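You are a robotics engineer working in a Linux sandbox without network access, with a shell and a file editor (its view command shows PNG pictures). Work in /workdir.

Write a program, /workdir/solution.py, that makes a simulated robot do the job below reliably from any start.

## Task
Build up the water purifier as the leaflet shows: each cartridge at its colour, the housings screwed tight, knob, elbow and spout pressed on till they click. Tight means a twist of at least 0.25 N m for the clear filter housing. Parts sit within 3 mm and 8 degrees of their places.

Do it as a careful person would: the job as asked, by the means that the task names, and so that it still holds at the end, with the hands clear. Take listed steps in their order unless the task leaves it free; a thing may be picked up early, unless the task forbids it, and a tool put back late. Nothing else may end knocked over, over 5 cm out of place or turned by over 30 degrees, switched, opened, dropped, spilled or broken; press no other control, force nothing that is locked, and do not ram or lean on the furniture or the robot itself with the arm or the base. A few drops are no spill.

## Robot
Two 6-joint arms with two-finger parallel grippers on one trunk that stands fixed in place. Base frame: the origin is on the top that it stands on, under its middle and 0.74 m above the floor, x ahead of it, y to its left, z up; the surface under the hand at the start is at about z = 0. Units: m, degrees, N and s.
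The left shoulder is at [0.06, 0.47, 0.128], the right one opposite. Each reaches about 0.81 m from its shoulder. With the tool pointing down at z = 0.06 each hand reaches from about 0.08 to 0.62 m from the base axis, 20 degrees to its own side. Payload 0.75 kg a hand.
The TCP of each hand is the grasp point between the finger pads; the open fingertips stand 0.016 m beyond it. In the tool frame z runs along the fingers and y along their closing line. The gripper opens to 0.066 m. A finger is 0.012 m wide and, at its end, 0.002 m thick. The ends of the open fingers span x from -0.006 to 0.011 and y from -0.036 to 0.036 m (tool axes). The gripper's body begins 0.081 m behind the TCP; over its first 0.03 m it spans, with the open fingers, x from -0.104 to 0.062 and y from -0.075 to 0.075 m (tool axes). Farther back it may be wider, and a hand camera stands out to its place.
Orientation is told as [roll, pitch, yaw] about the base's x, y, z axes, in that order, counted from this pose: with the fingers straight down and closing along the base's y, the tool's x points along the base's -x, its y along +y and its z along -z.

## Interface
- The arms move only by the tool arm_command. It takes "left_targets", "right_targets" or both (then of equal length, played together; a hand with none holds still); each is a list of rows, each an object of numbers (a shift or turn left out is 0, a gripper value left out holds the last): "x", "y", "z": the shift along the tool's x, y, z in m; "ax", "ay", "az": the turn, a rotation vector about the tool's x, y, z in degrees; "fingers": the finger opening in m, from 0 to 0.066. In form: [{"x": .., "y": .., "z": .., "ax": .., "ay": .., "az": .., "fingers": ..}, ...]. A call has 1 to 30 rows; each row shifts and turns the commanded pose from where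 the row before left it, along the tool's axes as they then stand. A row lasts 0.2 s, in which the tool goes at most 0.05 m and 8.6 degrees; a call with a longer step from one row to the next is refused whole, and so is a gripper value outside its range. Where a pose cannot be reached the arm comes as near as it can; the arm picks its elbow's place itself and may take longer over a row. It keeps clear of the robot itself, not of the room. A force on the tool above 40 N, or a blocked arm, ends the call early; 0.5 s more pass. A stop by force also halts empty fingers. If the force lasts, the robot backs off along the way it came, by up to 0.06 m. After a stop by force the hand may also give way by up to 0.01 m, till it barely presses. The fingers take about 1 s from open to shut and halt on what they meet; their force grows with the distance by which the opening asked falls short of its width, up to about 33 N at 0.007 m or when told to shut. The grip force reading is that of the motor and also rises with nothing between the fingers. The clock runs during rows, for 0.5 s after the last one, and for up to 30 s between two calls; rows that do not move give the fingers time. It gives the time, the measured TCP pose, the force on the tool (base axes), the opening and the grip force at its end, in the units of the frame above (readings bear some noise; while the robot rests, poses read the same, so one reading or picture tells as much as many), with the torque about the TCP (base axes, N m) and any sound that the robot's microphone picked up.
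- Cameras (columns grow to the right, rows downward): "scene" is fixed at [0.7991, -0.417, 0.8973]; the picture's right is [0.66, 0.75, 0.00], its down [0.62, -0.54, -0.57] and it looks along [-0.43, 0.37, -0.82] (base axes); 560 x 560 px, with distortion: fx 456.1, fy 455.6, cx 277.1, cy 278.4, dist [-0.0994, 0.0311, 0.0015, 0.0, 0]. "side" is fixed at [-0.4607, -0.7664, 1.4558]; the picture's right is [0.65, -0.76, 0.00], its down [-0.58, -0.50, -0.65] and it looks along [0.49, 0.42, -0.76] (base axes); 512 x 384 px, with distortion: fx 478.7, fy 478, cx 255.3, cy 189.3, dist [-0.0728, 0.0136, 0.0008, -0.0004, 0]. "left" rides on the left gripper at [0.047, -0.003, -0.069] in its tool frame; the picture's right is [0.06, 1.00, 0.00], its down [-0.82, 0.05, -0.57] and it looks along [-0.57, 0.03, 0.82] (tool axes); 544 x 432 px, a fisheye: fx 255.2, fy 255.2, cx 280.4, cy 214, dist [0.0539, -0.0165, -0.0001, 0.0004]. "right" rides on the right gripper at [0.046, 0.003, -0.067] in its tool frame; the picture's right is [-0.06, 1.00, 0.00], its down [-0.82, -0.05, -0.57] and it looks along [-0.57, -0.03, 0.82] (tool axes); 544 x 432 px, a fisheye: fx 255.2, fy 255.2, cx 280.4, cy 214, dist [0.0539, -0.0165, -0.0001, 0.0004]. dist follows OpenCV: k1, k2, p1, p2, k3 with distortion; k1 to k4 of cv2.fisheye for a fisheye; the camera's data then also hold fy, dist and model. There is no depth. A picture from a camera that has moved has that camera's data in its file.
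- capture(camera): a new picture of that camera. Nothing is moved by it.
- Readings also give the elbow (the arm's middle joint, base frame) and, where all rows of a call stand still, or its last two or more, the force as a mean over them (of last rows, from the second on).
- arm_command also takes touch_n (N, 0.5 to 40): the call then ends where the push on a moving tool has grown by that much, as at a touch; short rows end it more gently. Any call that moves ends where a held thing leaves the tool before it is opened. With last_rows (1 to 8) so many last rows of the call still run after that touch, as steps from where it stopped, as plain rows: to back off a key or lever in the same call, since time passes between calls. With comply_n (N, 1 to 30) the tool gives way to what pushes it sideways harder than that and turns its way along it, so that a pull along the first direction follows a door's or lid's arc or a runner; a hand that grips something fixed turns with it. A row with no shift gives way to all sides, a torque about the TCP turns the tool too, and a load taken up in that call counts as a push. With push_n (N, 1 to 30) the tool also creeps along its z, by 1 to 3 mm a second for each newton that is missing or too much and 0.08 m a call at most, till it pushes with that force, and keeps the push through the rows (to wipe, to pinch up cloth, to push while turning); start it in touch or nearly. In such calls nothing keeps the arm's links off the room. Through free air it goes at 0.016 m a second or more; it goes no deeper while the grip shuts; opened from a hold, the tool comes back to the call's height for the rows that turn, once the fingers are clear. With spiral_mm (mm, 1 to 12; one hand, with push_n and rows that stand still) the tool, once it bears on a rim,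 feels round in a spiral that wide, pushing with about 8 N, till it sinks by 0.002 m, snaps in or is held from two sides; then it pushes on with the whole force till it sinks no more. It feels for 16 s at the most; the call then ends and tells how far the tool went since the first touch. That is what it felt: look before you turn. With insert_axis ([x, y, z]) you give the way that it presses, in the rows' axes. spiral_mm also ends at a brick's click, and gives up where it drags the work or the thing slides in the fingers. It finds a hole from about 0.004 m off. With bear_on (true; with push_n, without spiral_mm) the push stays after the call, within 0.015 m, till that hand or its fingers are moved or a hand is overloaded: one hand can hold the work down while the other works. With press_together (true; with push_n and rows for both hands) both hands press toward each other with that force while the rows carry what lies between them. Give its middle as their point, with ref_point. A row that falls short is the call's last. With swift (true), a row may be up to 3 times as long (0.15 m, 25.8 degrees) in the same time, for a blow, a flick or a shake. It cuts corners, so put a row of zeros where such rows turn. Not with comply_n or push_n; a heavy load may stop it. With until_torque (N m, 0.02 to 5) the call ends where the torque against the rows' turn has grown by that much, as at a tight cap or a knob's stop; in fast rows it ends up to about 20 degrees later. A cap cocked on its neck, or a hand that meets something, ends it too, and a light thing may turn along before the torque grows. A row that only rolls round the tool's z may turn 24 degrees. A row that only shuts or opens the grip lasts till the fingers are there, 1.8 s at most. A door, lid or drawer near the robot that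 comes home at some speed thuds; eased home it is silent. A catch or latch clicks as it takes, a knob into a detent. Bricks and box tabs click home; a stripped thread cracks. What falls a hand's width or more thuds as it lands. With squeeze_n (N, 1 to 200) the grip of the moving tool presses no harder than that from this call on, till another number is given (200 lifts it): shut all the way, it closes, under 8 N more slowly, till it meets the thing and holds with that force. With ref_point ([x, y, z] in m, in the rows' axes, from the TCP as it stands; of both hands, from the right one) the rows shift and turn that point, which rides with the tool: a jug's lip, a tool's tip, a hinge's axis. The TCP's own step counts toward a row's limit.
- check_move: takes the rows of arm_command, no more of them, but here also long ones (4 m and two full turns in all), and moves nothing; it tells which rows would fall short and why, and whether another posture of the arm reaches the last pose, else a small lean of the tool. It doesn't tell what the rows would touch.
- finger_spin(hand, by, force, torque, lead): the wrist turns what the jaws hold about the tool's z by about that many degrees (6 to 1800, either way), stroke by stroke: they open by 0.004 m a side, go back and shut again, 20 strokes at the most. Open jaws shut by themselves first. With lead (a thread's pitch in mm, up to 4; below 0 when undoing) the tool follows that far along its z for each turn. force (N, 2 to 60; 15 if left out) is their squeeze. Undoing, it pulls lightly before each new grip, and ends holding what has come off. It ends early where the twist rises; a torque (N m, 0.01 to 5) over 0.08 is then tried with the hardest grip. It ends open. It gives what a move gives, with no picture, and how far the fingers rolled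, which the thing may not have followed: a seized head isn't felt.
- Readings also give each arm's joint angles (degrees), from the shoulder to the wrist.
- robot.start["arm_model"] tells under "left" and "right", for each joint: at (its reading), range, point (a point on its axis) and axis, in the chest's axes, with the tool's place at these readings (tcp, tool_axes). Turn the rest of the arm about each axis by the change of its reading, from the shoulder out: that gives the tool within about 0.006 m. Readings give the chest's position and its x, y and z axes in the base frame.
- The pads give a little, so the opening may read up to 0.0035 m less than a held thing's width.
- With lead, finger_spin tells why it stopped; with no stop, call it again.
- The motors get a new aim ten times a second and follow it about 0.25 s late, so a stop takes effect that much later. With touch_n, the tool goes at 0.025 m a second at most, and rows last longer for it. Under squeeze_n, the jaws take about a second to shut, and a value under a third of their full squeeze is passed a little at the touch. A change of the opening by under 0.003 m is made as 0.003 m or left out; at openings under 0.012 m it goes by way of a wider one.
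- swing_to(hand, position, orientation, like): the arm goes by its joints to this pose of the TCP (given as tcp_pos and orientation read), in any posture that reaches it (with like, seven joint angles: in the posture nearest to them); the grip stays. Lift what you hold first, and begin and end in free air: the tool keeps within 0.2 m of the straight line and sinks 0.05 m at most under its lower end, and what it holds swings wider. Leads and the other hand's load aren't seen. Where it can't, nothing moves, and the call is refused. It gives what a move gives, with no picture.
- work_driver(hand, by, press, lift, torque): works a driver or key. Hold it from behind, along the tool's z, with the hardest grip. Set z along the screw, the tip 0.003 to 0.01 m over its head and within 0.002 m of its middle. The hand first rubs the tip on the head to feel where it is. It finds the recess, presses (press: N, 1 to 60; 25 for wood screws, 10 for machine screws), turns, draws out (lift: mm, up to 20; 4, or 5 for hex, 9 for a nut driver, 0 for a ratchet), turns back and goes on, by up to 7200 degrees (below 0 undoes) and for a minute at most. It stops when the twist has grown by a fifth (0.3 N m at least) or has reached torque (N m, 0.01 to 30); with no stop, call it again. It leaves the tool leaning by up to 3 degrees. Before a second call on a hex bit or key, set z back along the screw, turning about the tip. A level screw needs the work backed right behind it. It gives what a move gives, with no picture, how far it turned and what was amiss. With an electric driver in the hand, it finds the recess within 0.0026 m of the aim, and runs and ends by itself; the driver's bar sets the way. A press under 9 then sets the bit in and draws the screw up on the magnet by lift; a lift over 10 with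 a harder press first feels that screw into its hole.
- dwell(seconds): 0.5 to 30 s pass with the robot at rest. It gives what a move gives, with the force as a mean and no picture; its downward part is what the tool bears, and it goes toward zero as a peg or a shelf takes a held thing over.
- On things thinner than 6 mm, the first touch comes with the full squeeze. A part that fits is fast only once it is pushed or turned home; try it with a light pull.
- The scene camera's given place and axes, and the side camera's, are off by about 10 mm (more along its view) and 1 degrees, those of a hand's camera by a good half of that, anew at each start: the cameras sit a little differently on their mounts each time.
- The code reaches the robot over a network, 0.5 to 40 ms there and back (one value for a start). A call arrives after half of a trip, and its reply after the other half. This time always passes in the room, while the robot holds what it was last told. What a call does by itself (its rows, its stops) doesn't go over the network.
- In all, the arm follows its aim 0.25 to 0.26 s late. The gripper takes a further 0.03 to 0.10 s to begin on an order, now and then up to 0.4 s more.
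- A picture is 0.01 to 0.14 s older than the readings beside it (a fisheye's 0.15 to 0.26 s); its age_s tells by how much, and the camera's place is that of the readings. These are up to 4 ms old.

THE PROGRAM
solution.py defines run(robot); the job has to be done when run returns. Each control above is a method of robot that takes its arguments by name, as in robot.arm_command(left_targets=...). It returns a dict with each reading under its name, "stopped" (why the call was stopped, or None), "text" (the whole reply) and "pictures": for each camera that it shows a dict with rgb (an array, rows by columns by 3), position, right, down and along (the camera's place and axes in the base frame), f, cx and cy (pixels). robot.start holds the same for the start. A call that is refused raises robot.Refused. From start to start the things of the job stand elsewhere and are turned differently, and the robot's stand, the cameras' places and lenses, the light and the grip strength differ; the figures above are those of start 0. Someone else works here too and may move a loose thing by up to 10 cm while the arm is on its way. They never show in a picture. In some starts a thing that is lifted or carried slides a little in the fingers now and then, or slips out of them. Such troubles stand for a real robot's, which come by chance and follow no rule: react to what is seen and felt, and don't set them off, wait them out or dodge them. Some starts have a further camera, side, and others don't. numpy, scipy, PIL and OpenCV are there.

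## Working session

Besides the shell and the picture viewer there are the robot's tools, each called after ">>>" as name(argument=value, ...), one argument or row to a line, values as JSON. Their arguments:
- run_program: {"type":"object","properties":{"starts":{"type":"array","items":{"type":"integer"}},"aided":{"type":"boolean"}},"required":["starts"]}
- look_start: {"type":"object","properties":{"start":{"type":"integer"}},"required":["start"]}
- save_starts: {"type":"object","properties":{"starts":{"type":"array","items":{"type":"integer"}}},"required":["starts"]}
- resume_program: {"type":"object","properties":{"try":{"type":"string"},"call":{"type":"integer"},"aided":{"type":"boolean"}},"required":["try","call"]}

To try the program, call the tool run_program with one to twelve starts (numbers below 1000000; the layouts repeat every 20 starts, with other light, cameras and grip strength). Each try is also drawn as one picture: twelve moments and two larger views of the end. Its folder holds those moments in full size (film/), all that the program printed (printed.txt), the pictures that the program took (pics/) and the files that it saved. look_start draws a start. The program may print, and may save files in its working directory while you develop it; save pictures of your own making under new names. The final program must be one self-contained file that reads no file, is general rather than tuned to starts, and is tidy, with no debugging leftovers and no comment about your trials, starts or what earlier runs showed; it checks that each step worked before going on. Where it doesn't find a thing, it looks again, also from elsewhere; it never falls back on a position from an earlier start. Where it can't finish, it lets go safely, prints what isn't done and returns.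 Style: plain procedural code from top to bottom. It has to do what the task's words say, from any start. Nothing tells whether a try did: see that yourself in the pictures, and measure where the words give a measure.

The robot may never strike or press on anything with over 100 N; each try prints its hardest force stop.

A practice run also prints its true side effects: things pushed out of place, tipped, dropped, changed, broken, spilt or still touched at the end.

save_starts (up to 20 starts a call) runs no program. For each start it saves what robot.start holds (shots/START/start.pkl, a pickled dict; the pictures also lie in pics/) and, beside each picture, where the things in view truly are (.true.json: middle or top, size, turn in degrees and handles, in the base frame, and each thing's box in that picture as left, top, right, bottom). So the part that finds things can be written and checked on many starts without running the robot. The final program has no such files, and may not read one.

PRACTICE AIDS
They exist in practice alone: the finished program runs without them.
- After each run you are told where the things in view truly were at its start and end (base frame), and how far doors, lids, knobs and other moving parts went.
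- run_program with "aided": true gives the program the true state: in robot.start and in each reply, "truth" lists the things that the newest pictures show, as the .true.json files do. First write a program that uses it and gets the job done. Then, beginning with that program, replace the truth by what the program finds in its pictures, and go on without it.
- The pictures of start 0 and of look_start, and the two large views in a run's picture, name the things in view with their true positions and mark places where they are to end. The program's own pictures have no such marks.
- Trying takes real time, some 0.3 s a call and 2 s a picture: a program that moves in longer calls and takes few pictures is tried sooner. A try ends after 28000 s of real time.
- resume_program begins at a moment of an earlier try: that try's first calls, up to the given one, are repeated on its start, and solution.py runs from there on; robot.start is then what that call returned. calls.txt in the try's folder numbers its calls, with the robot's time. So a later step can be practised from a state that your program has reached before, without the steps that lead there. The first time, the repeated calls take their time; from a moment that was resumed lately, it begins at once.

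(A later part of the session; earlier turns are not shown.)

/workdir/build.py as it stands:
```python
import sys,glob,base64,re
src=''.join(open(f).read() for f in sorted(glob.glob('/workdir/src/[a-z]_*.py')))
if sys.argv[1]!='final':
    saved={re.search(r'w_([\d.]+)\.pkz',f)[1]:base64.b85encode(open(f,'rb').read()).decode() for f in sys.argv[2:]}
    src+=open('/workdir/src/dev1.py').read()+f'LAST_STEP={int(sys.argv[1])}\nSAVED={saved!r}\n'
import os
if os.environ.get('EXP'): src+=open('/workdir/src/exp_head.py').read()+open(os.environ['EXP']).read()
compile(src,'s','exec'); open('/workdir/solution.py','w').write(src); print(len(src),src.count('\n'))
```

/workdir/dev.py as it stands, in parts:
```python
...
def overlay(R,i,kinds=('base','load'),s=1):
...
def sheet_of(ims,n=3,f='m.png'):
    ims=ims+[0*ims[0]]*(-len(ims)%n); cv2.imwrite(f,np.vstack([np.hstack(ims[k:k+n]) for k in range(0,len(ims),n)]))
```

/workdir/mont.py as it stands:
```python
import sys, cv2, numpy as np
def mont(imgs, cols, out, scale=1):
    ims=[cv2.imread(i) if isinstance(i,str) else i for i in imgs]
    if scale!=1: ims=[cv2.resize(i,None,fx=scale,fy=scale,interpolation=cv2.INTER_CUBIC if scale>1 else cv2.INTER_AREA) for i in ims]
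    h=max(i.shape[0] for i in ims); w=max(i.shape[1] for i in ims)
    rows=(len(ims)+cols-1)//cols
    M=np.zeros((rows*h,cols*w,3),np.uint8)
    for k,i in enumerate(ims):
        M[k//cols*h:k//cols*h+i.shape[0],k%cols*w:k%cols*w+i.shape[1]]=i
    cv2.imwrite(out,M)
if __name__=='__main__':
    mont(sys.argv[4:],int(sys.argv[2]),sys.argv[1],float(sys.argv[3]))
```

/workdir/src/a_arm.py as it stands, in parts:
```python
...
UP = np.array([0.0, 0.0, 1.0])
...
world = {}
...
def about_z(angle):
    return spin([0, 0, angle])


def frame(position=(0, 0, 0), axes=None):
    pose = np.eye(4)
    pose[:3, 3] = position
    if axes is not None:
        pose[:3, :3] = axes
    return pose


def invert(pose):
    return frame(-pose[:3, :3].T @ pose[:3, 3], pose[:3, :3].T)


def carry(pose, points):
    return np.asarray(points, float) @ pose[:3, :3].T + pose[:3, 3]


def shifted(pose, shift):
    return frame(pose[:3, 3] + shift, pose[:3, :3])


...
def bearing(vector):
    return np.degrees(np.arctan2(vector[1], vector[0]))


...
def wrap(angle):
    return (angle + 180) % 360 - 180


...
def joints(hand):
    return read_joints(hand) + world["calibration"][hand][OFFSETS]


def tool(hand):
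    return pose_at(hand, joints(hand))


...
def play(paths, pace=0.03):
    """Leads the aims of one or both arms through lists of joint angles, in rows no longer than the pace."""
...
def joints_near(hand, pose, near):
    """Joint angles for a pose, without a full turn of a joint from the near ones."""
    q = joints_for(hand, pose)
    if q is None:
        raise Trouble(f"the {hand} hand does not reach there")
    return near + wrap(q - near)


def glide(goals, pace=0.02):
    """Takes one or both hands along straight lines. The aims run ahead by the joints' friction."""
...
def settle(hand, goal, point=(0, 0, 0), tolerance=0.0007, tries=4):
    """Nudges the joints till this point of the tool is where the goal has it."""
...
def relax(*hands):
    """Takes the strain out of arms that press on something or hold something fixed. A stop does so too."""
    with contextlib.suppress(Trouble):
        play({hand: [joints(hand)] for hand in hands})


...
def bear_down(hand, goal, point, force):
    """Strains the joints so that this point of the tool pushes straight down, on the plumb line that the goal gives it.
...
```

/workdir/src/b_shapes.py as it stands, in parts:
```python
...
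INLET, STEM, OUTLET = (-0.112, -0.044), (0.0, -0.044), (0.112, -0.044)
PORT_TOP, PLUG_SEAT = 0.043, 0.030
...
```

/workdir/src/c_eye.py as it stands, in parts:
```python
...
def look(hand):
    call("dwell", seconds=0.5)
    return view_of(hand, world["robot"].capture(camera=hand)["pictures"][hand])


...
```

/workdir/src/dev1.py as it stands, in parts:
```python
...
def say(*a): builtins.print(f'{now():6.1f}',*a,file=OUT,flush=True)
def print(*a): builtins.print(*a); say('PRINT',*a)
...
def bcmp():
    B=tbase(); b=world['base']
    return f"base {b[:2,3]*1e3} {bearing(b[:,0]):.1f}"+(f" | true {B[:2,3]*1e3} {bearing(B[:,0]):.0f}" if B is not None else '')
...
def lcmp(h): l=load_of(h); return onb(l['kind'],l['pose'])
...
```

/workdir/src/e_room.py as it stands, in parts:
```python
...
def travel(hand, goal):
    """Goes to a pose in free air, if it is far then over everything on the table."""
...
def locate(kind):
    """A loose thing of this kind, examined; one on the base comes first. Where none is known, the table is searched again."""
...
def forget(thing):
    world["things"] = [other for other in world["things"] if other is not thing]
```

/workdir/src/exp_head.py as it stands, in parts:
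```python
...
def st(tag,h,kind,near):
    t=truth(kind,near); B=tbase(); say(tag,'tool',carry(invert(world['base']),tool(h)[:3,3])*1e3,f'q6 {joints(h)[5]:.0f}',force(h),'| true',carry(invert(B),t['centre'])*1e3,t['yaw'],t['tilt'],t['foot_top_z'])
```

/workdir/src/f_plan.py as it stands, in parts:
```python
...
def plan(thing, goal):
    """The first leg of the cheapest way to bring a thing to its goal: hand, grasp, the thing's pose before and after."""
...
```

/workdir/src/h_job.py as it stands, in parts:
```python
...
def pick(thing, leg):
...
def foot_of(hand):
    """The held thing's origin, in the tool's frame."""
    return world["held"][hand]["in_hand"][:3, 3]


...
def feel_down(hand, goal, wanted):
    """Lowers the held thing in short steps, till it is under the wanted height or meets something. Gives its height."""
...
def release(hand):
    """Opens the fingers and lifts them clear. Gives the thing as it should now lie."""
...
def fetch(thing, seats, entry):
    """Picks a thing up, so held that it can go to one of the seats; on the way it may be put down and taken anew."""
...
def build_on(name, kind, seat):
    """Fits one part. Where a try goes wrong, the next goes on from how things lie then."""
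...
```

>>> resume_program(
  try="031_start63",
  call=911,
  aided=true,
)

```text
start 63: the program ran to its end; ended at 1636 s after 379 calls; force stops 0; side effects: none; picture: runs/033_start63/film.png
truly, at the start (base frame, m): purifier base middle [0.359, -0.014, 0.029], turned 43.0 degrees; red sealing ring middle [0.31, 0.373, 0.013], turned -90.0 degrees; white filter cartridge middle [0.446, 0.319, 0.047], turned 173.0 degrees; blue cartridge stopper middle [0.528, 0.237, 0.013], turned -92.0 degrees; red sealing ring middle [0.31, 0.285, 0.013], turned -90.0 degrees; black filter cartridge middle [0.499, 0.174, 0.047], turned -107.0 degrees; blue cartridge stopper middle [0.448, 0.398, 0.013], turned 116.0 degrees; red sealing ring middle [0.31, 0.197, 0.013], turned -90.0 degrees; orange filter cartridge middle [0.511, 0.367, 0.047], turned 28.0 degrees; blue cartridge stopper middle [0.395, 0.197, 0.013], turned -90.0 degrees; clear filter housing middle [0.48, -0.237, 0.061], turned -90.0 degrees; clear filter housing middle [0.48, -0.325, 0.061], turned -90.0 degrees; clear filter housing middle [0.49, -0.399, 0.032], turned 139.0 degrees; blue inlet elbow middle [0.373, -0.35, 0.022], turned -90.0 degrees; black flow knob middle [0.289, -0.427, 0.014], turned 29.0 degrees; swan neck spout middle [0.359, -0.255, 0.076], turned -90.0 degrees
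truly, at the end (base frame, m): purifier base middle [0.247, 0.004, 0.029], turned -4.0 degrees; red sealing ring middle [0.337, 0.026, 0.032], turned -53.0 degrees; white filter cartridge middle [0.162, 0.038, 0.087], turned 93.0 degrees; blue cartridge stopper middle [0.337, 0.026, 0.13], turned -157.0 degrees; red sealing ring middle [0.249, 0.032, 0.032], turned -66.0 degrees; black filter cartridge middle [0.249, 0.032, 0.087], turned -65.0 degrees; blue cartridge stopper middle [0.162, 0.038, 0.13], turned 52.0 degrees; red sealing ring middle [0.161, 0.039, 0.032], turned -66.0 degrees; orange filter cartridge middle [0.337, 0.026, 0.087], turned -6.0 degrees; blue cartridge stopper middle [0.249, 0.033, 0.13], turned -109.0 degrees; clear filter housing middle [0.162, 0.039, 0.091], turned -99.0 degrees; clear filter housing middle [0.25, 0.032, 0.091], turned -24.0 degrees; clear filter housing middle [0.337, 0.025, 0.091], turned -102.0 degrees; blue inlet elbow middle [0.132, -0.043, 0.048], turned -3.0 degrees; black flow knob middle [0.244, -0.04, 0.044], turned 11.0 degrees; swan neck spout middle [0.267, -0.09, 0.026], turned 93.0 degrees
spout: it did not click
spout: it is not to be found
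spout: it is not to be found
spout: it is not to be found
spout: it is not to be found
Stopped: it could not be fitted
Not done: spout
```

```bash
cd /workdir && cat runs/033_start63/out.txt | cut -c1-260
```

```text
1276.3 ===== elbow cpu 1 calls 0 pics 0
1283.8   holders [[380.0, 511.0, 11.0]]
1283.8  examine #0 True elbow [ 375.3 -352.7   22. ] y-90 t1 | err [0.3 0.1 0. ] y-90.0 t0 share 0.86  
1283.8  plan right cost 0.9 final True tilts 14 15 point [ 0.  0. 27.]
1292.6  picked #2 ('elbow', 0.71, 29) elbow [ 375.5 -352.5   56.5] y-90 t0 | err [ 0.6  0.3 -0.5] y-90.0 t0 g 0.0165
1297.9   load #3 [(0.89, 17), (0.94, 17), (0.09, 2)] d [-0.4 -0.4  1.1] [-0.2 -1.3 -0.3]
1297.9   base #3 (0.85, 28) 33 d [0.7 0.8 0.3] 0.5
1303.0   load #4 [(0.88, 15), (0.55, 6), (0.06, 1)] d [-0.  -0.2 -0. ] [-0.  -1.1 -0.1]
1303.0   base #4 (0.67, 6) 9 d [ 0.7  0.8 -0. ] -0.4
1305.3  lined up onbase [-110.7  -57.3   66.8] t0.4 | true [-111.4  -54.9   67. ] y0 t2 z[0.048, 0.086]
1313.6  lowered onbase [-111.1  -57.2   50. ] t0.6 | true [-112.4  -55.    50. ] y0 t0 z[0.032, 0.068] F[-0.1, 3.0, 5.1] T[-0.25, -0.02, 0.06] g0.0165
1314.7   bear 7 [-0.   0.4 -0.1] F[0.5, 2.3, 3.8] T[0.51, -0.19, 0.0] g0.0165 [0.031, 0.068]
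1317.5  released onbase [-110.9  -57.4   49.2] t0.3 | true [-111.4  -55.9   49. ] y1 t5 z[0.029, 0.069]
1318.5   base #5 (0.87, 20) 23 d [ 1.   1.6 -0. ] 0.0
1318.5  placed ('elbow', 0.93, 38) onbase [-112.   -57.5   49. ] t0.0 | true [-111.4  -55.9   49. ] y1 t5 z[0.029, 0.069]
1324.6   bear 7 [0.2 1.1 2.4] F[0.6, 3.4, 10.0] T[0.32, -0.15, 0.02] g0.007 [0.029, 0.068]
1325.5   bear 13 [0.3 1.7 2.2] F[1.3, 5.7, 14.9] T[0.19, -0.03, 0.01] g0.007 [0.029, 0.068]
1326.5   ! arm_command  snap
1326.5   bear 18 [0.6 2.7 1. ] F[0.2, 4.5, 15.7] T[0.43, -0.12, -0.01] g0.007 [0.03, 0.066]
1328.5  pushed onbase [-112.   -57.5   48. ] t0.0 | true [-111.4  -54.9   48. ] y1 t0 z[0.03, 0.066]
1329.6   base #6 (1.0, 17) 17 d [ 0.6  0.3 -0.5] 0.3
1329.6  CONFIRMED ('elbow', 0.97, 33) onbase [-112.   -57.5   48. ] t0.0 | true [-111.4  -54.9   48. ] y1 t0 z[0.03, 0.066]
1329.6 ===== spout cpu 2 calls 53 pics 7
1336.6   holders [[380.0, 511.0, 11.0]]
1336.6  examine #7 True spout [ 359.6 -258.4   73.8] y-90 t3 | err [ 0.6  0.3 -2.2] y-90.0 t3 share 0.88  
1336.6  plan right cost 1.0 final True tilts 3 0 point [ 0.  0. 60.]
1348.0  picked #9 ('spout', 0.97, 118) spout [ 358.3 -259.5  100.6] y-90 t3 | err [-0.6  0.2 -4.4] y-91.0 t3 g 0.0076
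1356.1   load #10 [(0.81, 25), (0.62, 24), (0.57, 23)] d [-1.6  0.  -0. ] [0.3 2.  0. ]
1356.1   base #10 (0.69, 42) 61 d [ 0.5  0.7 -0.6] 0.0
1360.5   load #11 [(0.67, 22), (0.57, 20), (0.53, 18)] d [-1.1 -0.1 -0.1] [-0.1  4.2 -0.1]
1360.5   base #11 (0.72, 31) 43 d [ 0.3  0.9 -0.3] 0.1
1363.8   load #12 [(0.52, 17), (0.67, 26), (0.64, 23)] d [2.1 0.1 6.8] [-0.2 -1.4  0.1]
1363.8   base #12 (0.83, 34) 41 d [ 0.1  0.7 -0.5] 0.1
1367.1   load #13 [(0.44, 17), (0.49, 22), (0.39, 16)] d [0. 0. 0.] [0. 0. 0.]
1367.1   base #13 (0.8, 36) 45 d [ 0.3  1.  -0.3] 0.1
1368.7  lined up onbase [112.3 -67.3 110.4] t0.2 | true [110.8 -64.4 121. ] y-1 t5 z[0.054, 0.189]
1375.3   felt 6.7 wanted 6.5 [0.9 1.1] F[5.9, 8.4, 12.1] T[-0.32, 0.02, -0.01] g0.0076
1381.4   felt 6.8 wanted 6.5 [0.3 1.3] F[0.3, 1.3, 8.6] T[-0.06, -0.03, 0.0] g0.0076
1391.2   load #14 [(0.51, 18), (0.3, 14), (0.34, 17)] d [-2.2  0.   0.3] [ 0.  -1.6  0. ]
1391.2   base #14 (0.75, 43) 57 d [ 0.4  0.6 -0.2] 0.0
1396.6   load #15 [(0.45, 17), (0.42, 17), (0.35, 13)] d [0. 0. 0.] [0. 0. 0.]
1396.6   base #15 (0.8, 37) 46 d [ 0.3  0.6 -0.4] 0.1
1399.7  lined up onbase [112.9 -67.4 112.8] t0.0 | true [110.6 -61.4 126. ] y-4 t9 z[0.057, 0.196]
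1405.0  lowered onbase [112.3 -64.3  97.2] t1.0 | true [109.3 -57.5 112. ] y-5 t11 z[0.042, 0.182] F[8.0, 12.4, 13.0] T[-0.31, 0.17, -0.02] g0.0078
1406.0   bear 7 [-1.   3.4  4.3] F[-5.9, -6.4, 5.8] T[0.37, -0.36, 0.01] g0.0078 [0.042, 0.182]
1407.1   bear 13 [-1.4  5.2  4.5] F[9.7, 14.4, 19.8] T[-0.1, -0.08, 0.05] g0.0076 [0.042, 0.182]
1408.0   bear 18 [-1.9  7.   4.6] F[7.4, 10.2, 22.4] T[0.23, -0.16, 0.0] g0.0076 [0.042, 0.182]
1409.0   bear 24 [-2.9  4.8  0.5] F[9.4, 12.7, 25.3] T[-0.02, 0.03, -0.03] g0.0079 [0.043, 0.18]
1410.1   bear 30 [-3.8  3.1 -2.5] F[-1.6, -3.5, 23.8] T[0.31, -0.36, -0.02] g0.0076 [0.043, 0.18]
1411.2   bear 35 [-4.6  2.  -2.5] F[-6.9, -9.7, 32.5] T[0.2, -0.22, 0.04] g0.0076 [0.043, 0.18]
1415.2  released onbase [111.9 -70.   90.7] t0.9 | true [ 26.5 -92.4  26. ] y97 t111 z[-0.007, 0.058]
1415.2 PRINT spout: it did not click
1422.8   base #16 (0.84, 98) 117 d [-0.1  0.6 -0.4] 0.2
1422.8 seek base [251.8   5.8] -4.1 | true [247.   4.] -4
1431.8  examine #17 False spout [358.3 -73.1  90.7] y-4 t1 | err [86.5 15.1 64.7] y93.0 t111 share 0.00  [('spout', 0.3, 64), ('spout', 0.28, 36), ('spout', 0.27, 48), ('spout', 0.39, 69), ('spout', 0.26, 45)]
1482.9 search #19 spou0:0.15@[434. 552.]
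1496.5  examine #37 False spout [434.8 552.3  72.3] y45 t3 | err [163.  640.5  46.3] y93.0 t111 share 0.44  [('spout', 0.3, 75), ('spout', 0.42, 60), ('spout', 0.36, 71), ('spout', 0.33, 76), ('spout', 0.45, 90)]
1539.6 search #39 spou0:0.13@[363. 516.]
1553.2  examine #55 False spout [363.5 516.4  73.3] y-91 t3 | err [ 91.7 604.6  47.3] y93.0 t111 share 0.49  [('spout', 0.29, 66), ('spout', 0.3, 70), ('spout', 0.29, 64), ('spout', 0.52, 119), ('spout', 0.34, 89)]
1603.3 search #57 spou0:0.12@[571.  93.]
1616.2  examine #75 False spout [571.9  93.9  73.1] y-15 t3 | err [300.  182.1  47.1] y93.0 t111 share 0.41  [('spout', 0.42, 107), ('spout', 0.41, 86), ('spout', 0.41, 102), ('spout', 0.42, 102), ('spout', 0.31, 83)]
1616.2 PRINT spout: it is not to be found
1622.0   base #77 (0.88, 86) 98 d [ 0.2 -0.  -0.9] 0.0
1622.0 seek base [252.1   5.8] -4.1 | true [247.   4.] -4
1622.0 PRINT spout: it is not to be found
1626.2   base #78 (0.91, 89) 98 d [ 0.   0.  -0.8] 0.0
1626.2 seek base [252.1   5.8] -4.0 | true [247.   4.] -4
1626.2 PRINT spout: it is not to be found
1630.5   base #79 (0.89, 88) 99 d [ 0.2 -0.2 -0.9] 0.1
1630.5 seek base [252.3   5.6] -4.0 | true [247.   4.] -4
1630.5 PRINT spout: it is not to be found
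1634.7   base #80 (0.9, 89) 99 d [-0.   0.2 -0.9] -0.1
1634.7 seek base [252.3   5.8] -4.1 | true [247.   4.] -4
1634.7 PRINT Stopped: it could not be fitted
1636.3 PRINT Not done: spout
1636.3 END cpu 29 calls 298 pics 81
```

View /workdir/runs/033_start63/film.png

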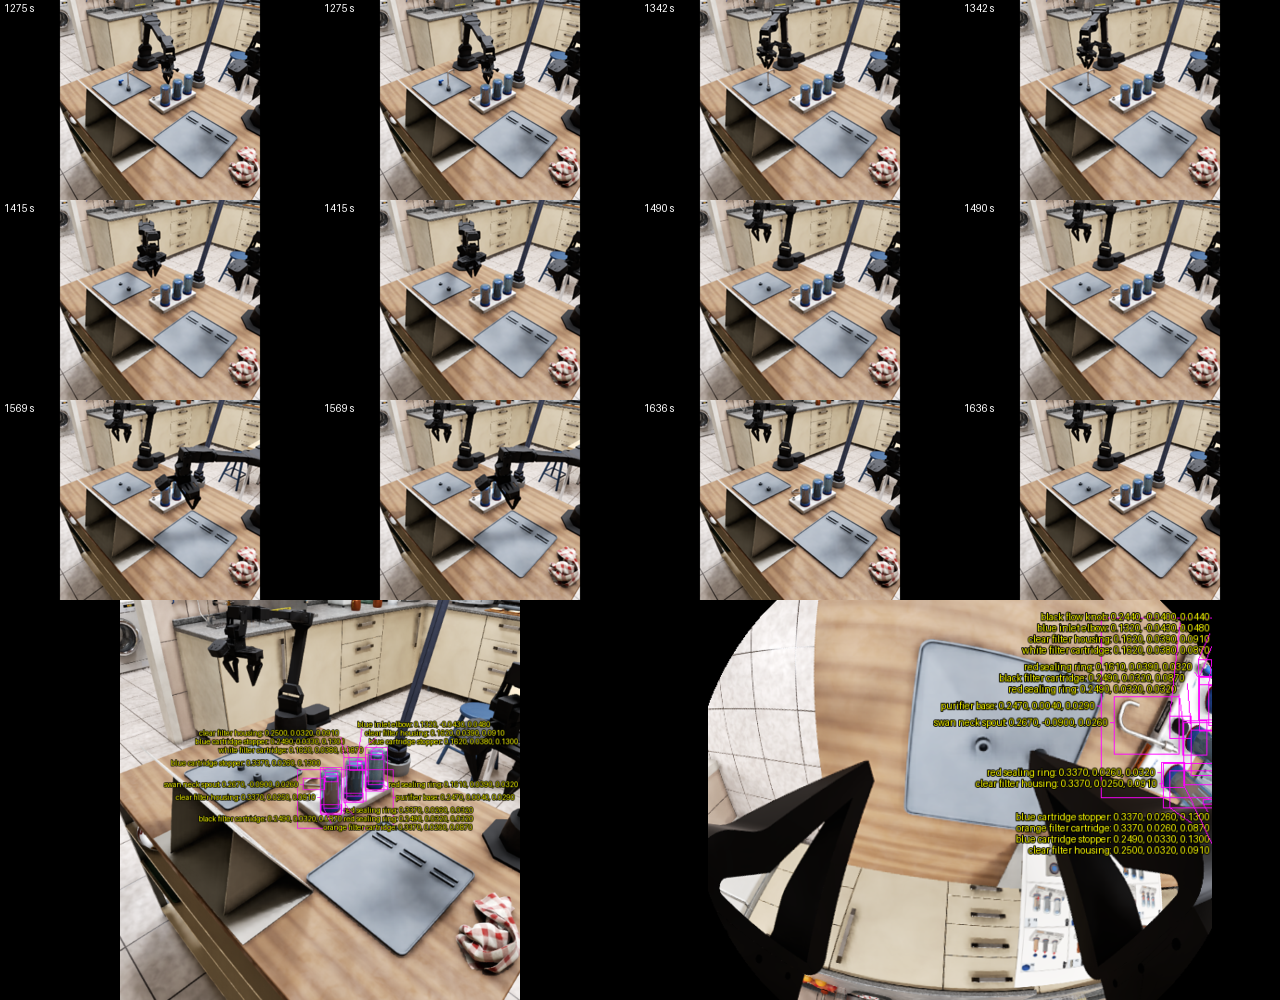

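```bash
cd /workdir && cat dev.py && cat ed.py && cat off.py | head -60
```

```text
exec(open('off.py').read())
import os
_C={}
def shots(run):
    if run not in _C:
        S=pickle.load(open(run+'/shots.pkl','rb'))
        P=sorted([f for f in os.listdir(run+'/pics') if f.endswith('.png') and f.split('_')[1][:-4] in HANDS and int(f.split('_')[0])>0],key=lambda f:int(f.split('_')[0]))
        if len(P)!=len(S): print('pics',len(P),'shots',len(S)); P=P[-len(S):]
        _C[run]=S,P
    return _C[run]
def shot(run,i,state=True):
    S,P=shots(run); s=S[i]
    if state: world.update(pickle.loads(s['state'])); world.setdefault('aim',{}); world.setdefault('clutter',np.zeros((0,3))); world.setdefault('bumps',[])
    p=dict(s['pic']); p['rgb']=cv2.imread(run+'/pics/'+P[i])[...,::-1].copy()
    return dict(hand=s['hand'],joints=s['joints'],lens=p,maps={},field=open_field(s['hand'],p,s['gap']),truth=s['truth'],gap=s['gap'],id=i,time=s['time'])
def toolof(v): return pose_at(v['hand'],v['joints']+world['calibration'][v['hand']][OFFSETS])
def label(img,t): cv2.putText(img,str(t),(3,14),0,0.5,(0,255,255),1); return img
NAME={'base':'base','black':'black filter','holder':'#'}
def tru(v,kind,near):
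    T=[t for t in v['truth'] or [] if NAME.get(kind,kind) in t['name']]
    return min(T,key=lambda t:length(np.array(t['centre'])-near)) if T else None
def show(v,kind,pose,others=None,half=70,s=3):
    pts,px,nr,ti=outline(v,kind,pose,others); off,cl=find_edges(v,px,nr,ti,2)
    ok=cl&(abs(off)<1.5)
    return label(crop(v,carry(pose,middle_of(kind)),half,s,[px[ok],px[~ok]]),v['id'])
def guess(v,kind):
    h=v['hand']
    if h in world['held'] and world['held'][h]['kind']==kind: return toolof(v)@world['held'][h]['in_hand'],all_but(None),True
    t=min([t for t in world['things'] if t['kind']==kind],key=lambda t:length(centre_of(t)-toolof(v)[:3,3])); return t['pose'],all_but(t),False
def vs_truth(run,i,kind,spread=[0.003]*3+[3]*3):
    v=shot(run,i); pose,others,held=guess(v,kind); c=carry(pose,middle_of(kind))
    b=tru(v,'base',c); g=(world['base'][:3,3]-b['centre'])*[1,1,0] if b else np.zeros(3); t=tru(v,kind,c-g)
    pose=shifted(pose,t['centre']+g-c)
    r=fit(kind,pose,[v],spread,(10,6,4,3,2),others)
    return v,r,others,(carry(r['pose'],middle_of(kind))-g-t['centre'])*1e3
def overlay(R,i,kinds=('base','load'),s=1):
    v=shot(R,i); im=big(v,s); h=v['hand']; L=None
    if h in world['held']: L={'kind':world['held'][h]['kind'],'pose':toolof(v)@world['held'][h]['in_hand']}
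    items=[]
    for k in kinds:
        if k=='base': items.append(('base',world['base'],solids_of([L]) if L else None))
        elif k=='load':
            if L: items.append((L['kind'],L['pose'],all_but(None)))
        else: items+=[(k,t['pose'],all_but(t)) for t in world['things'] if t['kind']==k]
    for k,P,o in items:
        try: pts,px,nr,ti=outline(v,k,P,o)
        except Exception: continue
        if not len(px): continue
        off,cl=find_edges(v,px,nr,ti,2); ok=cl&(abs(off)<1.5); dots(im,px[ok],s,(0,255,0)); dots(im,px[~ok],s,(0,0,255))
    return label(im,f'{R[-2:]}:{i}')
def sheet_of(ims,n=3,f='m.png'):
    ims=ims+[0*ims[0]]*(-len(ims)%n); cv2.imwrite(f,np.vstack([np.hstack(ims[k:k+n]) for k in range(0,len(ims),n)]))
import sys
def rep(f,a,b,n=1):
    s=open('/workdir/src/'+f).read()
    assert s.count(a)==n,(f,a[:60],s.count(a))
    open('/workdir/src/'+f,'w').write(s.replace(a,b))
def redef(f,name,new):
    import re
    s=open('/workdir/src/'+f).read()
    m=re.search(r'^def '+name+r'\(.*?(?=^\S|\Z)',s,re.S|re.M) if False else None
    i=s.index('\ndef '+name+'(')+1
    m=re.search(r'\n\n\n|\n*\Z',s[i:])
    j=i+m.start()
    new=new.strip('\n')
    if new: s=s[:i]+new+s[j:]
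    else: s=s[:i-3]+s[j:]
    open('/workdir/src/'+f,'w').write(s)
import pickle,sys,time,glob,numpy as np,cv2
np.set_printoptions(suppress=True,linewidth=200,precision=3)
from mont import mont
exec(''.join(open(f).read() for f in sorted(glob.glob('src/[a-z]_*.py'))))
LAY=pickle.load(open('layouts.pkl','rb'))
def load(run):
    S=pickle.load(open(run+'/shots.pkl','rb')); V=[]
    world.update(calibration={h:np.zeros(17) for h in HANDS},aim={},mount={},sightings=[],heard=[],things=[],fitted=[],held={},white={h:np.ones(3) for h in HANDS},casts={h:[np.ones(3)] for h in HANDS})
    for s in S:
        h=s['hand']; p=dict(s['pic']); p['rgb']=cv2.imdecode(p['rgb'],1); world['reply']=s['reply']
        if h not in world['mount']: world['mount'][h]=mount_of(h,p)
        v=view_of(h,p); v.update(tag=s['tag'],truth=s['truth'],reply=s['reply']); V.append(v)
    world['white']={h:colour_cast([v for v in V if v['hand']==h and v['tag']=='survey']) for h in HANDS}
    return V
def big(v,s=2,g=1): return cv2.resize(((v['lens']['rgb'][...,::-1]/255.)**g*255).astype(np.uint8),None,fx=s,fy=s,interpolation=cv2.INTER_CUBIC)
def dots(img,uv,s,col=(0,255,0),r=1):
    for u,v in np.asarray(uv).reshape(-1,2):
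        if abs(u)<3000 and abs(v)<3000: cv2.circle(img,(int(round((u+.5)*s-.5)),int(round((v+.5)*s-.5))),r,col,-1)
def crop(v,pt,half=60,s=4,marks=(),g=1):
    img=big(v,s,g)
    for k,m in enumerate(marks): dots(img,m,s,[(0,255,0),(0,0,255),(0,255,255)][k%3])
    u,w=project(v['lens'],eye_pose(v),np.array(pt,float))*s
    return cv2.getRectSubPix(img,(2*half*s,2*half*s),(float(int(u)),float(int(w))))
def calibrated(run):
    V=load(run); n=int(run.split('start')[1]); world['calibration'],world['stands'],world['white']=pickle.load(open('cal.pkl','rb'))[n]
    world['base']=world['stands'][0]
    for v in V: v['field']=open_field(v['hand'],v['lens'],v['reply'][v['hand']+'_finger_gap'])
    return V
def plane(v,pose,xr,yr,res,g=1,grid=10):
    xs,ys=np.arange(*xr,res),np.arange(*yr,res); G=np.stack(np.meshgrid(xs,ys),-1); P=carry(pose,np.concatenate([G,0*G[...,:1]],-1)*1e-3)
    uv=project(v['lens'],eye_pose(v),P).astype(np.float32); im=cv2.remap(((v['lens']['rgb'][...,::-1]/255.)**g*255).astype(np.uint8),uv[...,0],uv[...,1],cv2.INTER_CUBIC)
    if grid:
        for x in range(int(np.ceil(xr[0]/grid))*grid,xr[1],grid):
            for y in range(int(np.ceil(yr[0]/grid))*grid,yr[1],grid):
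                cv2.circle(im,(int((x-xr[0])/res),int((y-yr[0])/res)),2 if x==0 or y==0 else 1,(0,0,255) if x==0 or y==0 else (0,255,255) if x%(5*grid)==0 or y%(5*grid)==0 else (0,255,0),-1)
    return im
def cols(a,b): return np.column_stack([a,b,np.cross(a,b)]).astype(float)
def oldload(run):
    V=[]
    for tag,h,d,last in pickle.load(open(run+'/log.pkl','rb')):
        if h not in HANDS: continue
        p=d['pictures'][h]; world['reply']=last
        if h not in world['mount']: world['mount'][h]=mount_of(h,p)
        v=view_of(h,p); v.update(tag=tag,truth=d['truth'],reply=last); V.append(v)
    return V
def cal3():
    world.update(calibration={h:np.zeros(17) for h in HANDS},aim={},mount={},sightings=[],heard=[],things=[],fitted=[],held={},white={h:np.ones(3) for h in HANDS},casts={h:[np.ones(3)] for h in HANDS}); b=LAY[3][0]
    world['stands']=[flat_pose(*b['centre'][:2],b['yaw'])]
    for v in oldload('runs/005_start3'): sight_base(v)
    calibrate()
def gauge(n):
    b=LAY[n%20][0]; return frame([*(world['stands'][0][:2,3]-b['centre'][:2]),0])
```

```bash
cd /workdir && cat > t47.py <<'E'
exec(open('dev.py').read())
R='runs/033_start63'
sheet_of([overlay(R,i,s=1) for i in (10,11,12,13,14,15)],3)
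im=cv2.imread('m.png'); print(im.shape)
E
python3 t47.py
```

```text
(864, 1632, 3)
```

View /workdir/m.png

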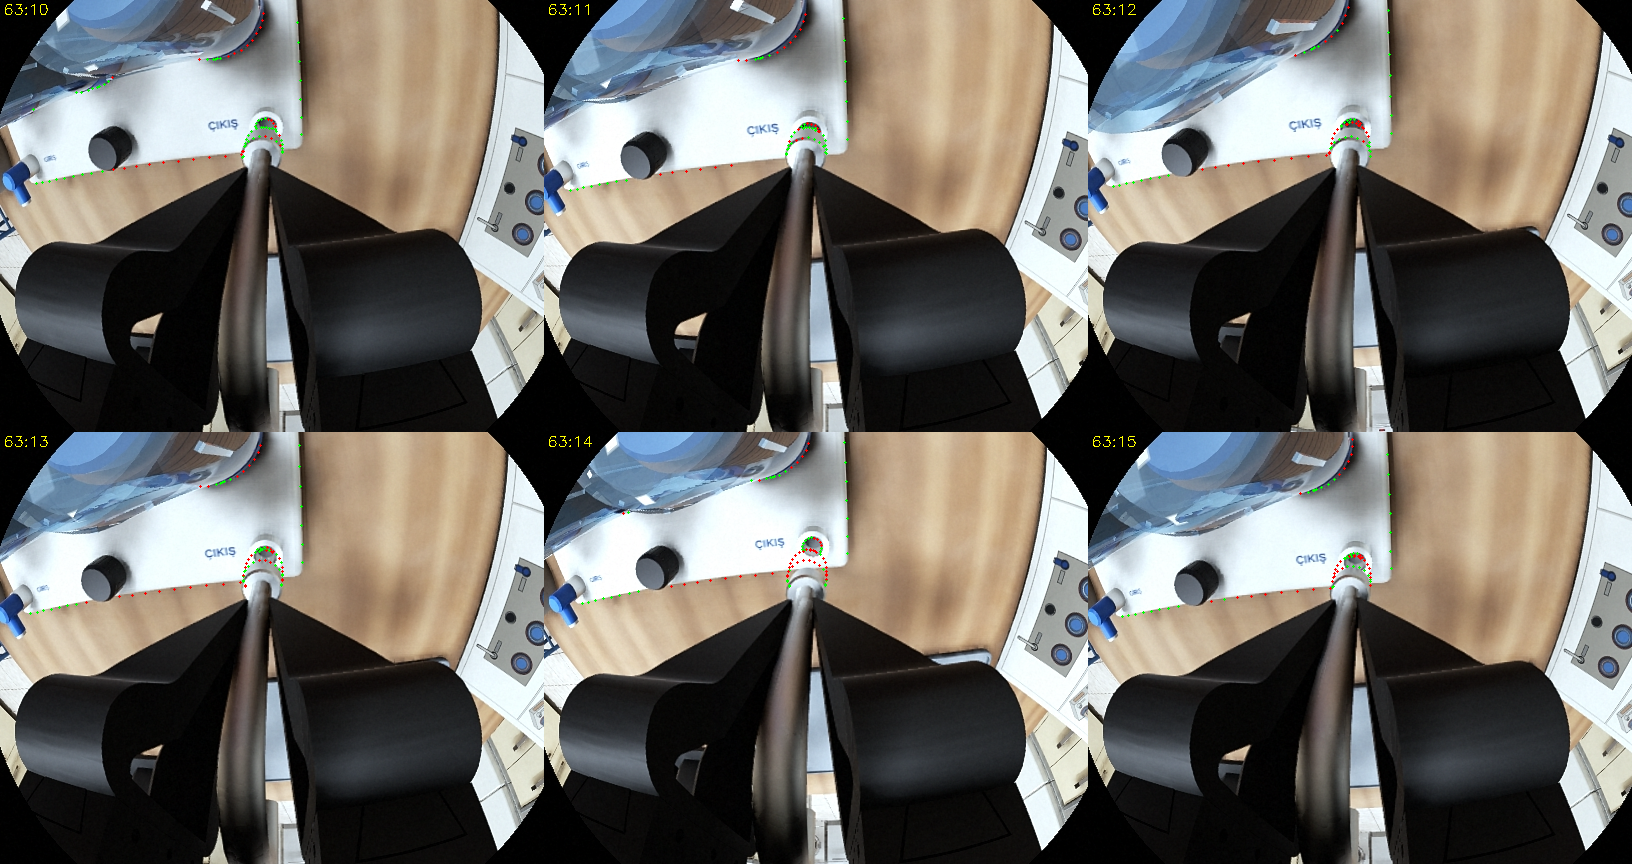

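```bash
cd /workdir && cat src/exp_head.py x_peck.py; ls runs | tail -30; for s in 61 64 66 68; do echo == $s; grep -n "=====" runs/031_start$s/out.txt | tail -3; done
```

```text
def run(robot):
    DEV['truth']=robot.start.get('truth')
    w,colours,step=pickle.loads(zlib.decompress(base64.b85decode(list(SAVED.values())[0]))); world.update({'clutter':np.zeros((0,3)),'bumps':[],**w},robot=robot,reply=robot.start)
    for h in HANDS: aim_where_it_is(h)
    try: experiment()
    except Exception: say(traceback.format_exc())
    finally: pickle.dump(SHOTS,open('shots.pkl','wb'))
def st(tag,h,kind,near):
    t=truth(kind,near); B=tbase(); say(tag,'tool',carry(invert(world['base']),tool(h)[:3,3])*1e3,f'q6 {joints(h)[5]:.0f}',force(h),'| true',carry(invert(B),t['centre'])*1e3,t['yaw'],t['tilt'],t['foot_top_z'])
def pecks(h,kind,goal,offs):
    foot=foot_of(h); B=invert(world['base']); rim=0.012
    def pos(): return B[:3,:3]@(carry(tool(h),foot)-carry(goal,foot))*1e3-[0,0,12]
    def tt():
        t=truth(kind,carry(goal,foot)); return (t['tilt'],t['yaw'],t['foot_top_z'],(carry(invert(tbase()),t['centre'])*1e3).round(1).tolist()) if t else None
    for dx,dy in offs:
        aim=shifted(goal,world['base'][:3,:3]@[dx*1e-3,dy*1e-3,0]); n=DEV['n']
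        settle(h,shifted(aim,(rim+0.003)*UP),foot,0.0004,4); p0=pos()
        settle(h,shifted(aim,(rim-0.002)*UP),foot,0.0002,1); p1=pos(); f1=world['reply'][h+'_contact_force']
        p2=None
        if p1[2]<0.5:
            settle(h,shifted(aim,(rim-0.005)*UP),foot,0.0002,1); p2=pos()
        say('peck',(dx,dy),p0,p1,p2,f1,world['reply'][h+'_contact_force'],tt(),DEV['n']-n)
        here=tool(h); settle(h,shifted(here,(0.004-pos()[2]*1e-3)*UP),foot,0.0002,1)
def experiment():
    world.update(begun='elbow',searches=0)
    for kind,port in(('elbow',INLET),('spout',OUTLET)):
        world['begun']=kind
        if kind=='spout': GRASPS['spout'][:]=[g for g in GRASPS['spout'] if g['pose'][1,0]>0.3]
        seat=frame([*port,PLUG_SEAT]); thing=locate(kind); leg=fetch(thing,[shifted(seat,0.001*UP)],0.013); h=leg['hand']
        g=leg['after']@invert(world['held'][h]['in_hand'])
        travel(h,shifted(g,0.06*UP))
        for o in([0,0,.06],[.02,0,.045],[-.02,0,.045],[0,0.0,.045]):
            glide({h:shifted(g,np.array(o))}); look(h); say('look',len(SHOTS)-1,o,lcmp(h))
        goal=line_up(leg)
        r=3 if kind=='elbow' else 2
        offs=sorted(itertools.product(range(-r,r+1),repeat=2),key=lambda o:(round(np.hypot(*o),1),np.arctan2(*o)))
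        offs=[o for o in offs if np.hypot(*o)<3.2]
        for k in range(0,len(offs),10):
            pecks(h,kind,goal,offs[k:k+10]); look(h); say('look',len(SHOTS)-1)
        lower(leg); t=release(h); forget(t)
021_start48
021_start49
021_start51
021_start54
021_start55
021_start56
021_start58
021_start59
022_start40
022_start45
022_start48
022_start55
023_start45
024_start45
025_start45
026_start45
027_start45
028_start45
029_start45
030_start45
031_start60
031_start61
031_start62
031_start63
031_start64
031_start66
031_start67
031_start68
032_start63
033_start63
== 61
247:1294.2 ===== knob cpu 137 calls 813 pics 144
268:1350.4 ===== elbow cpu 138 calls 853 pics 151
304:1468.8 ===== spout cpu 143 calls 937 pics 165
== 64
239:1227.0 ===== knob cpu 140 calls 758 pics 144
263:1287.3 ===== elbow cpu 142 calls 804 pics 152
341:1546.5 ===== spout cpu 152 calls 995 pics 185
== 66
206:1065.1 ===== housing 3 cpu 130 calls 654 pics 132
241:1275.8 ===== knob cpu 133 calls 771 pics 143
262:1334.2 ===== elbow cpu 134 calls 811 pics 150
== 68
175: 876.2 ===== housing 2 cpu 174 calls 568 pics 123
203:1035.7 ===== housing 3 cpu 176 calls 651 pics 130
233:1213.9 ===== knob cpu 178 calls 747 pics 138
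```

```bash
cd /workdir && cat > x_hold.py <<'E'
def turn_test(kind,port,yaw0):
    global rise
    seat=frame([*port,PLUG_SEAT],about_z(yaw0))
    thing={'kind':kind,'pose':world['base']@seat,'share':0.6,'merit':1}; world['things'].append(thing)
    leg=plan(thing,{"poses":[world['base']@frame([*port,PLUG_SEAT])],"entry":0.013,'on_base':True}); h=leg['hand']
    keep=rise; rise=lambda *a:None
    try: pick(thing,leg)
    finally: rise=keep
    axis=carry(world['base'],[*port,0]); t0=tool(h); near=carry(world['base'],[*port,0.06])
    for a in (0,-4,-8,-12,-16,-20,-12,-4):
        g=frame(axis,about_z(a))@frame(-axis)@t0
        glide({h:g},0.004); settle(h,g,tolerance=0.0001,tries=1)
        st(f'turn {a} got {wrap(bearing(tool(h)[:,1])-bearing(t0[:,1])):.1f}',h,kind,near); say('    ',bcmp())
    t=release(h); look(h); st('released',h,kind,near); forget(t)
def experiment():
    world.update(begun='elbow',searches=0)
    n=len(world['fitted'])
    try:
        build_on('elbow','elbow',frame([*INLET,PLUG_SEAT],about_z(14)))
        del world['fitted'][n:]
        turn_test('elbow',INLET,14)
    except Trouble as t: say('trouble',t)
    world['begun']=kind='spout'
    seat=frame([*OUTLET,PLUG_SEAT]); thing=locate(kind); leg=fetch(thing,[shifted(seat,0.001*UP)],0.013); h=leg['hand']
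    g=leg['after']@invert(world['held'][h]['in_hand']); B=world['base'][:3,:3]; foot=foot_of(h)
    look(h); say('look',len(SHOTS)-1,'after pick',lcmp(h))
    def looks(tag,offs):
        for o in offs:
            glide({h:shifted(g,B@np.array(o))}); look(h); say('look',len(SHOTS)-1,tag,o,lcmp(h))
    travel(h,shifted(g,0.09*UP))
    looks('fresh',([0,0,.09],[0,-.03,.05],[0,-.05,.04],[.04,0,.04],[0,0,.035]))
    spot=shifted(g,B@[-0.04,-0.005,0])
    def touch(force,dy):
        glide({h:shifted(spot,0.035*UP)}); glide({h:shifted(spot,0.006*UP)},0.008); settle(h,shifted(spot,0.004*UP),foot); 
        feel_down(h,spot,-0.02); st('touch',h,kind,spot[:3,3])
        bear_down(h,tool(h),foot,force)
        if dy: play({h:[joints_near(h,shifted(tool(h),B@[0,dy,0]),joints(h))+world['aim'][h]-joints(h)]},0.002)
        st('pressed',h,kind,spot[:3,3]); relax(h); glide({h:shifted(spot,0.035*UP)},0.008)
    touch(22,0); looks('slid',([0,0,.09],[0,-.05,.04]))
    touch(8,0.006); looks('pivot',([0,0,.09],[0,-.05,.04]))
    touch(8,-0.012); looks('pivot back',([0,0,.09],[0,-.05,.04]))
E
EXP=x_hold.py python3 build.py 15 runs/031_start63/w_1276.3.pkz
```

```text
961981 2151
```

>>> resume_program(
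  try="031_start63",
  call=911,
  aided=true,
)

```text
start 63: the program ran to its end; ended at 1434 s after 163 calls; force stops 0; side effects: purifier spout is still touched; picture: runs/034_start63/film.png
truly, at the start (base frame, m): purifier base middle [0.359, -0.014, 0.029], turned 43.0 degrees; red sealing ring middle [0.31, 0.373, 0.013], turned -90.0 degrees; white filter cartridge middle [0.446, 0.319, 0.047], turned 173.0 degrees; blue cartridge stopper middle [0.528, 0.237, 0.013], turned -92.0 degrees; red sealing ring middle [0.31, 0.285, 0.013], turned -90.0 degrees; black filter cartridge middle [0.499, 0.174, 0.047], turned -107.0 degrees; blue cartridge stopper middle [0.448, 0.398, 0.013], turned 116.0 degrees; red sealing ring middle [0.31, 0.197, 0.013], turned -90.0 degrees; orange filter cartridge middle [0.511, 0.367, 0.047], turned 28.0 degrees; blue cartridge stopper middle [0.395, 0.197, 0.013], turned -90.0 degrees; clear filter housing middle [0.48, -0.237, 0.061], turned -90.0 degrees; clear filter housing middle [0.48, -0.325, 0.061], turned -90.0 degrees; clear filter housing middle [0.49, -0.399, 0.032], turned 139.0 degrees; blue inlet elbow middle [0.373, -0.35, 0.022], turned -90.0 degrees; black flow knob middle [0.289, -0.427, 0.014], turned 29.0 degrees; swan neck spout middle [0.359, -0.255, 0.076], turned -90.0 degrees
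truly, at the end (base frame, m): purifier base middle [0.247, 0.004, 0.029], turned -4.0 degrees; red sealing ring middle [0.337, 0.026, 0.032], turned -53.0 degrees; white filter cartridge middle [0.162, 0.038, 0.087], turned 93.0 degrees; blue cartridge stopper middle [0.337, 0.026, 0.13], turned -157.0 degrees; red sealing ring middle [0.249, 0.032, 0.032], turned -66.0 degrees; black filter cartridge middle [0.249, 0.032, 0.087], turned -65.0 degrees; blue cartridge stopper middle [0.162, 0.038, 0.13], turned 52.0 degrees; red sealing ring middle [0.161, 0.039, 0.032], turned -66.0 degrees; orange filter cartridge middle [0.337, 0.026, 0.087], turned -6.0 degrees; blue cartridge stopper middle [0.249, 0.033, 0.13], turned -109.0 degrees; clear filter housing middle [0.162, 0.039, 0.091], turned -99.0 degrees; clear filter housing middle [0.25, 0.032, 0.091], turned -24.0 degrees; clear filter housing middle [0.337, 0.025, 0.091], turned -102.0 degrees; blue inlet elbow middle [0.135, -0.043, 0.048], turned 13.0 degrees; black flow knob middle [0.244, -0.04, 0.044], turned 12.0 degrees; swan neck spout middle [0.349, -0.122, 0.131], turned -8.0 degrees
```

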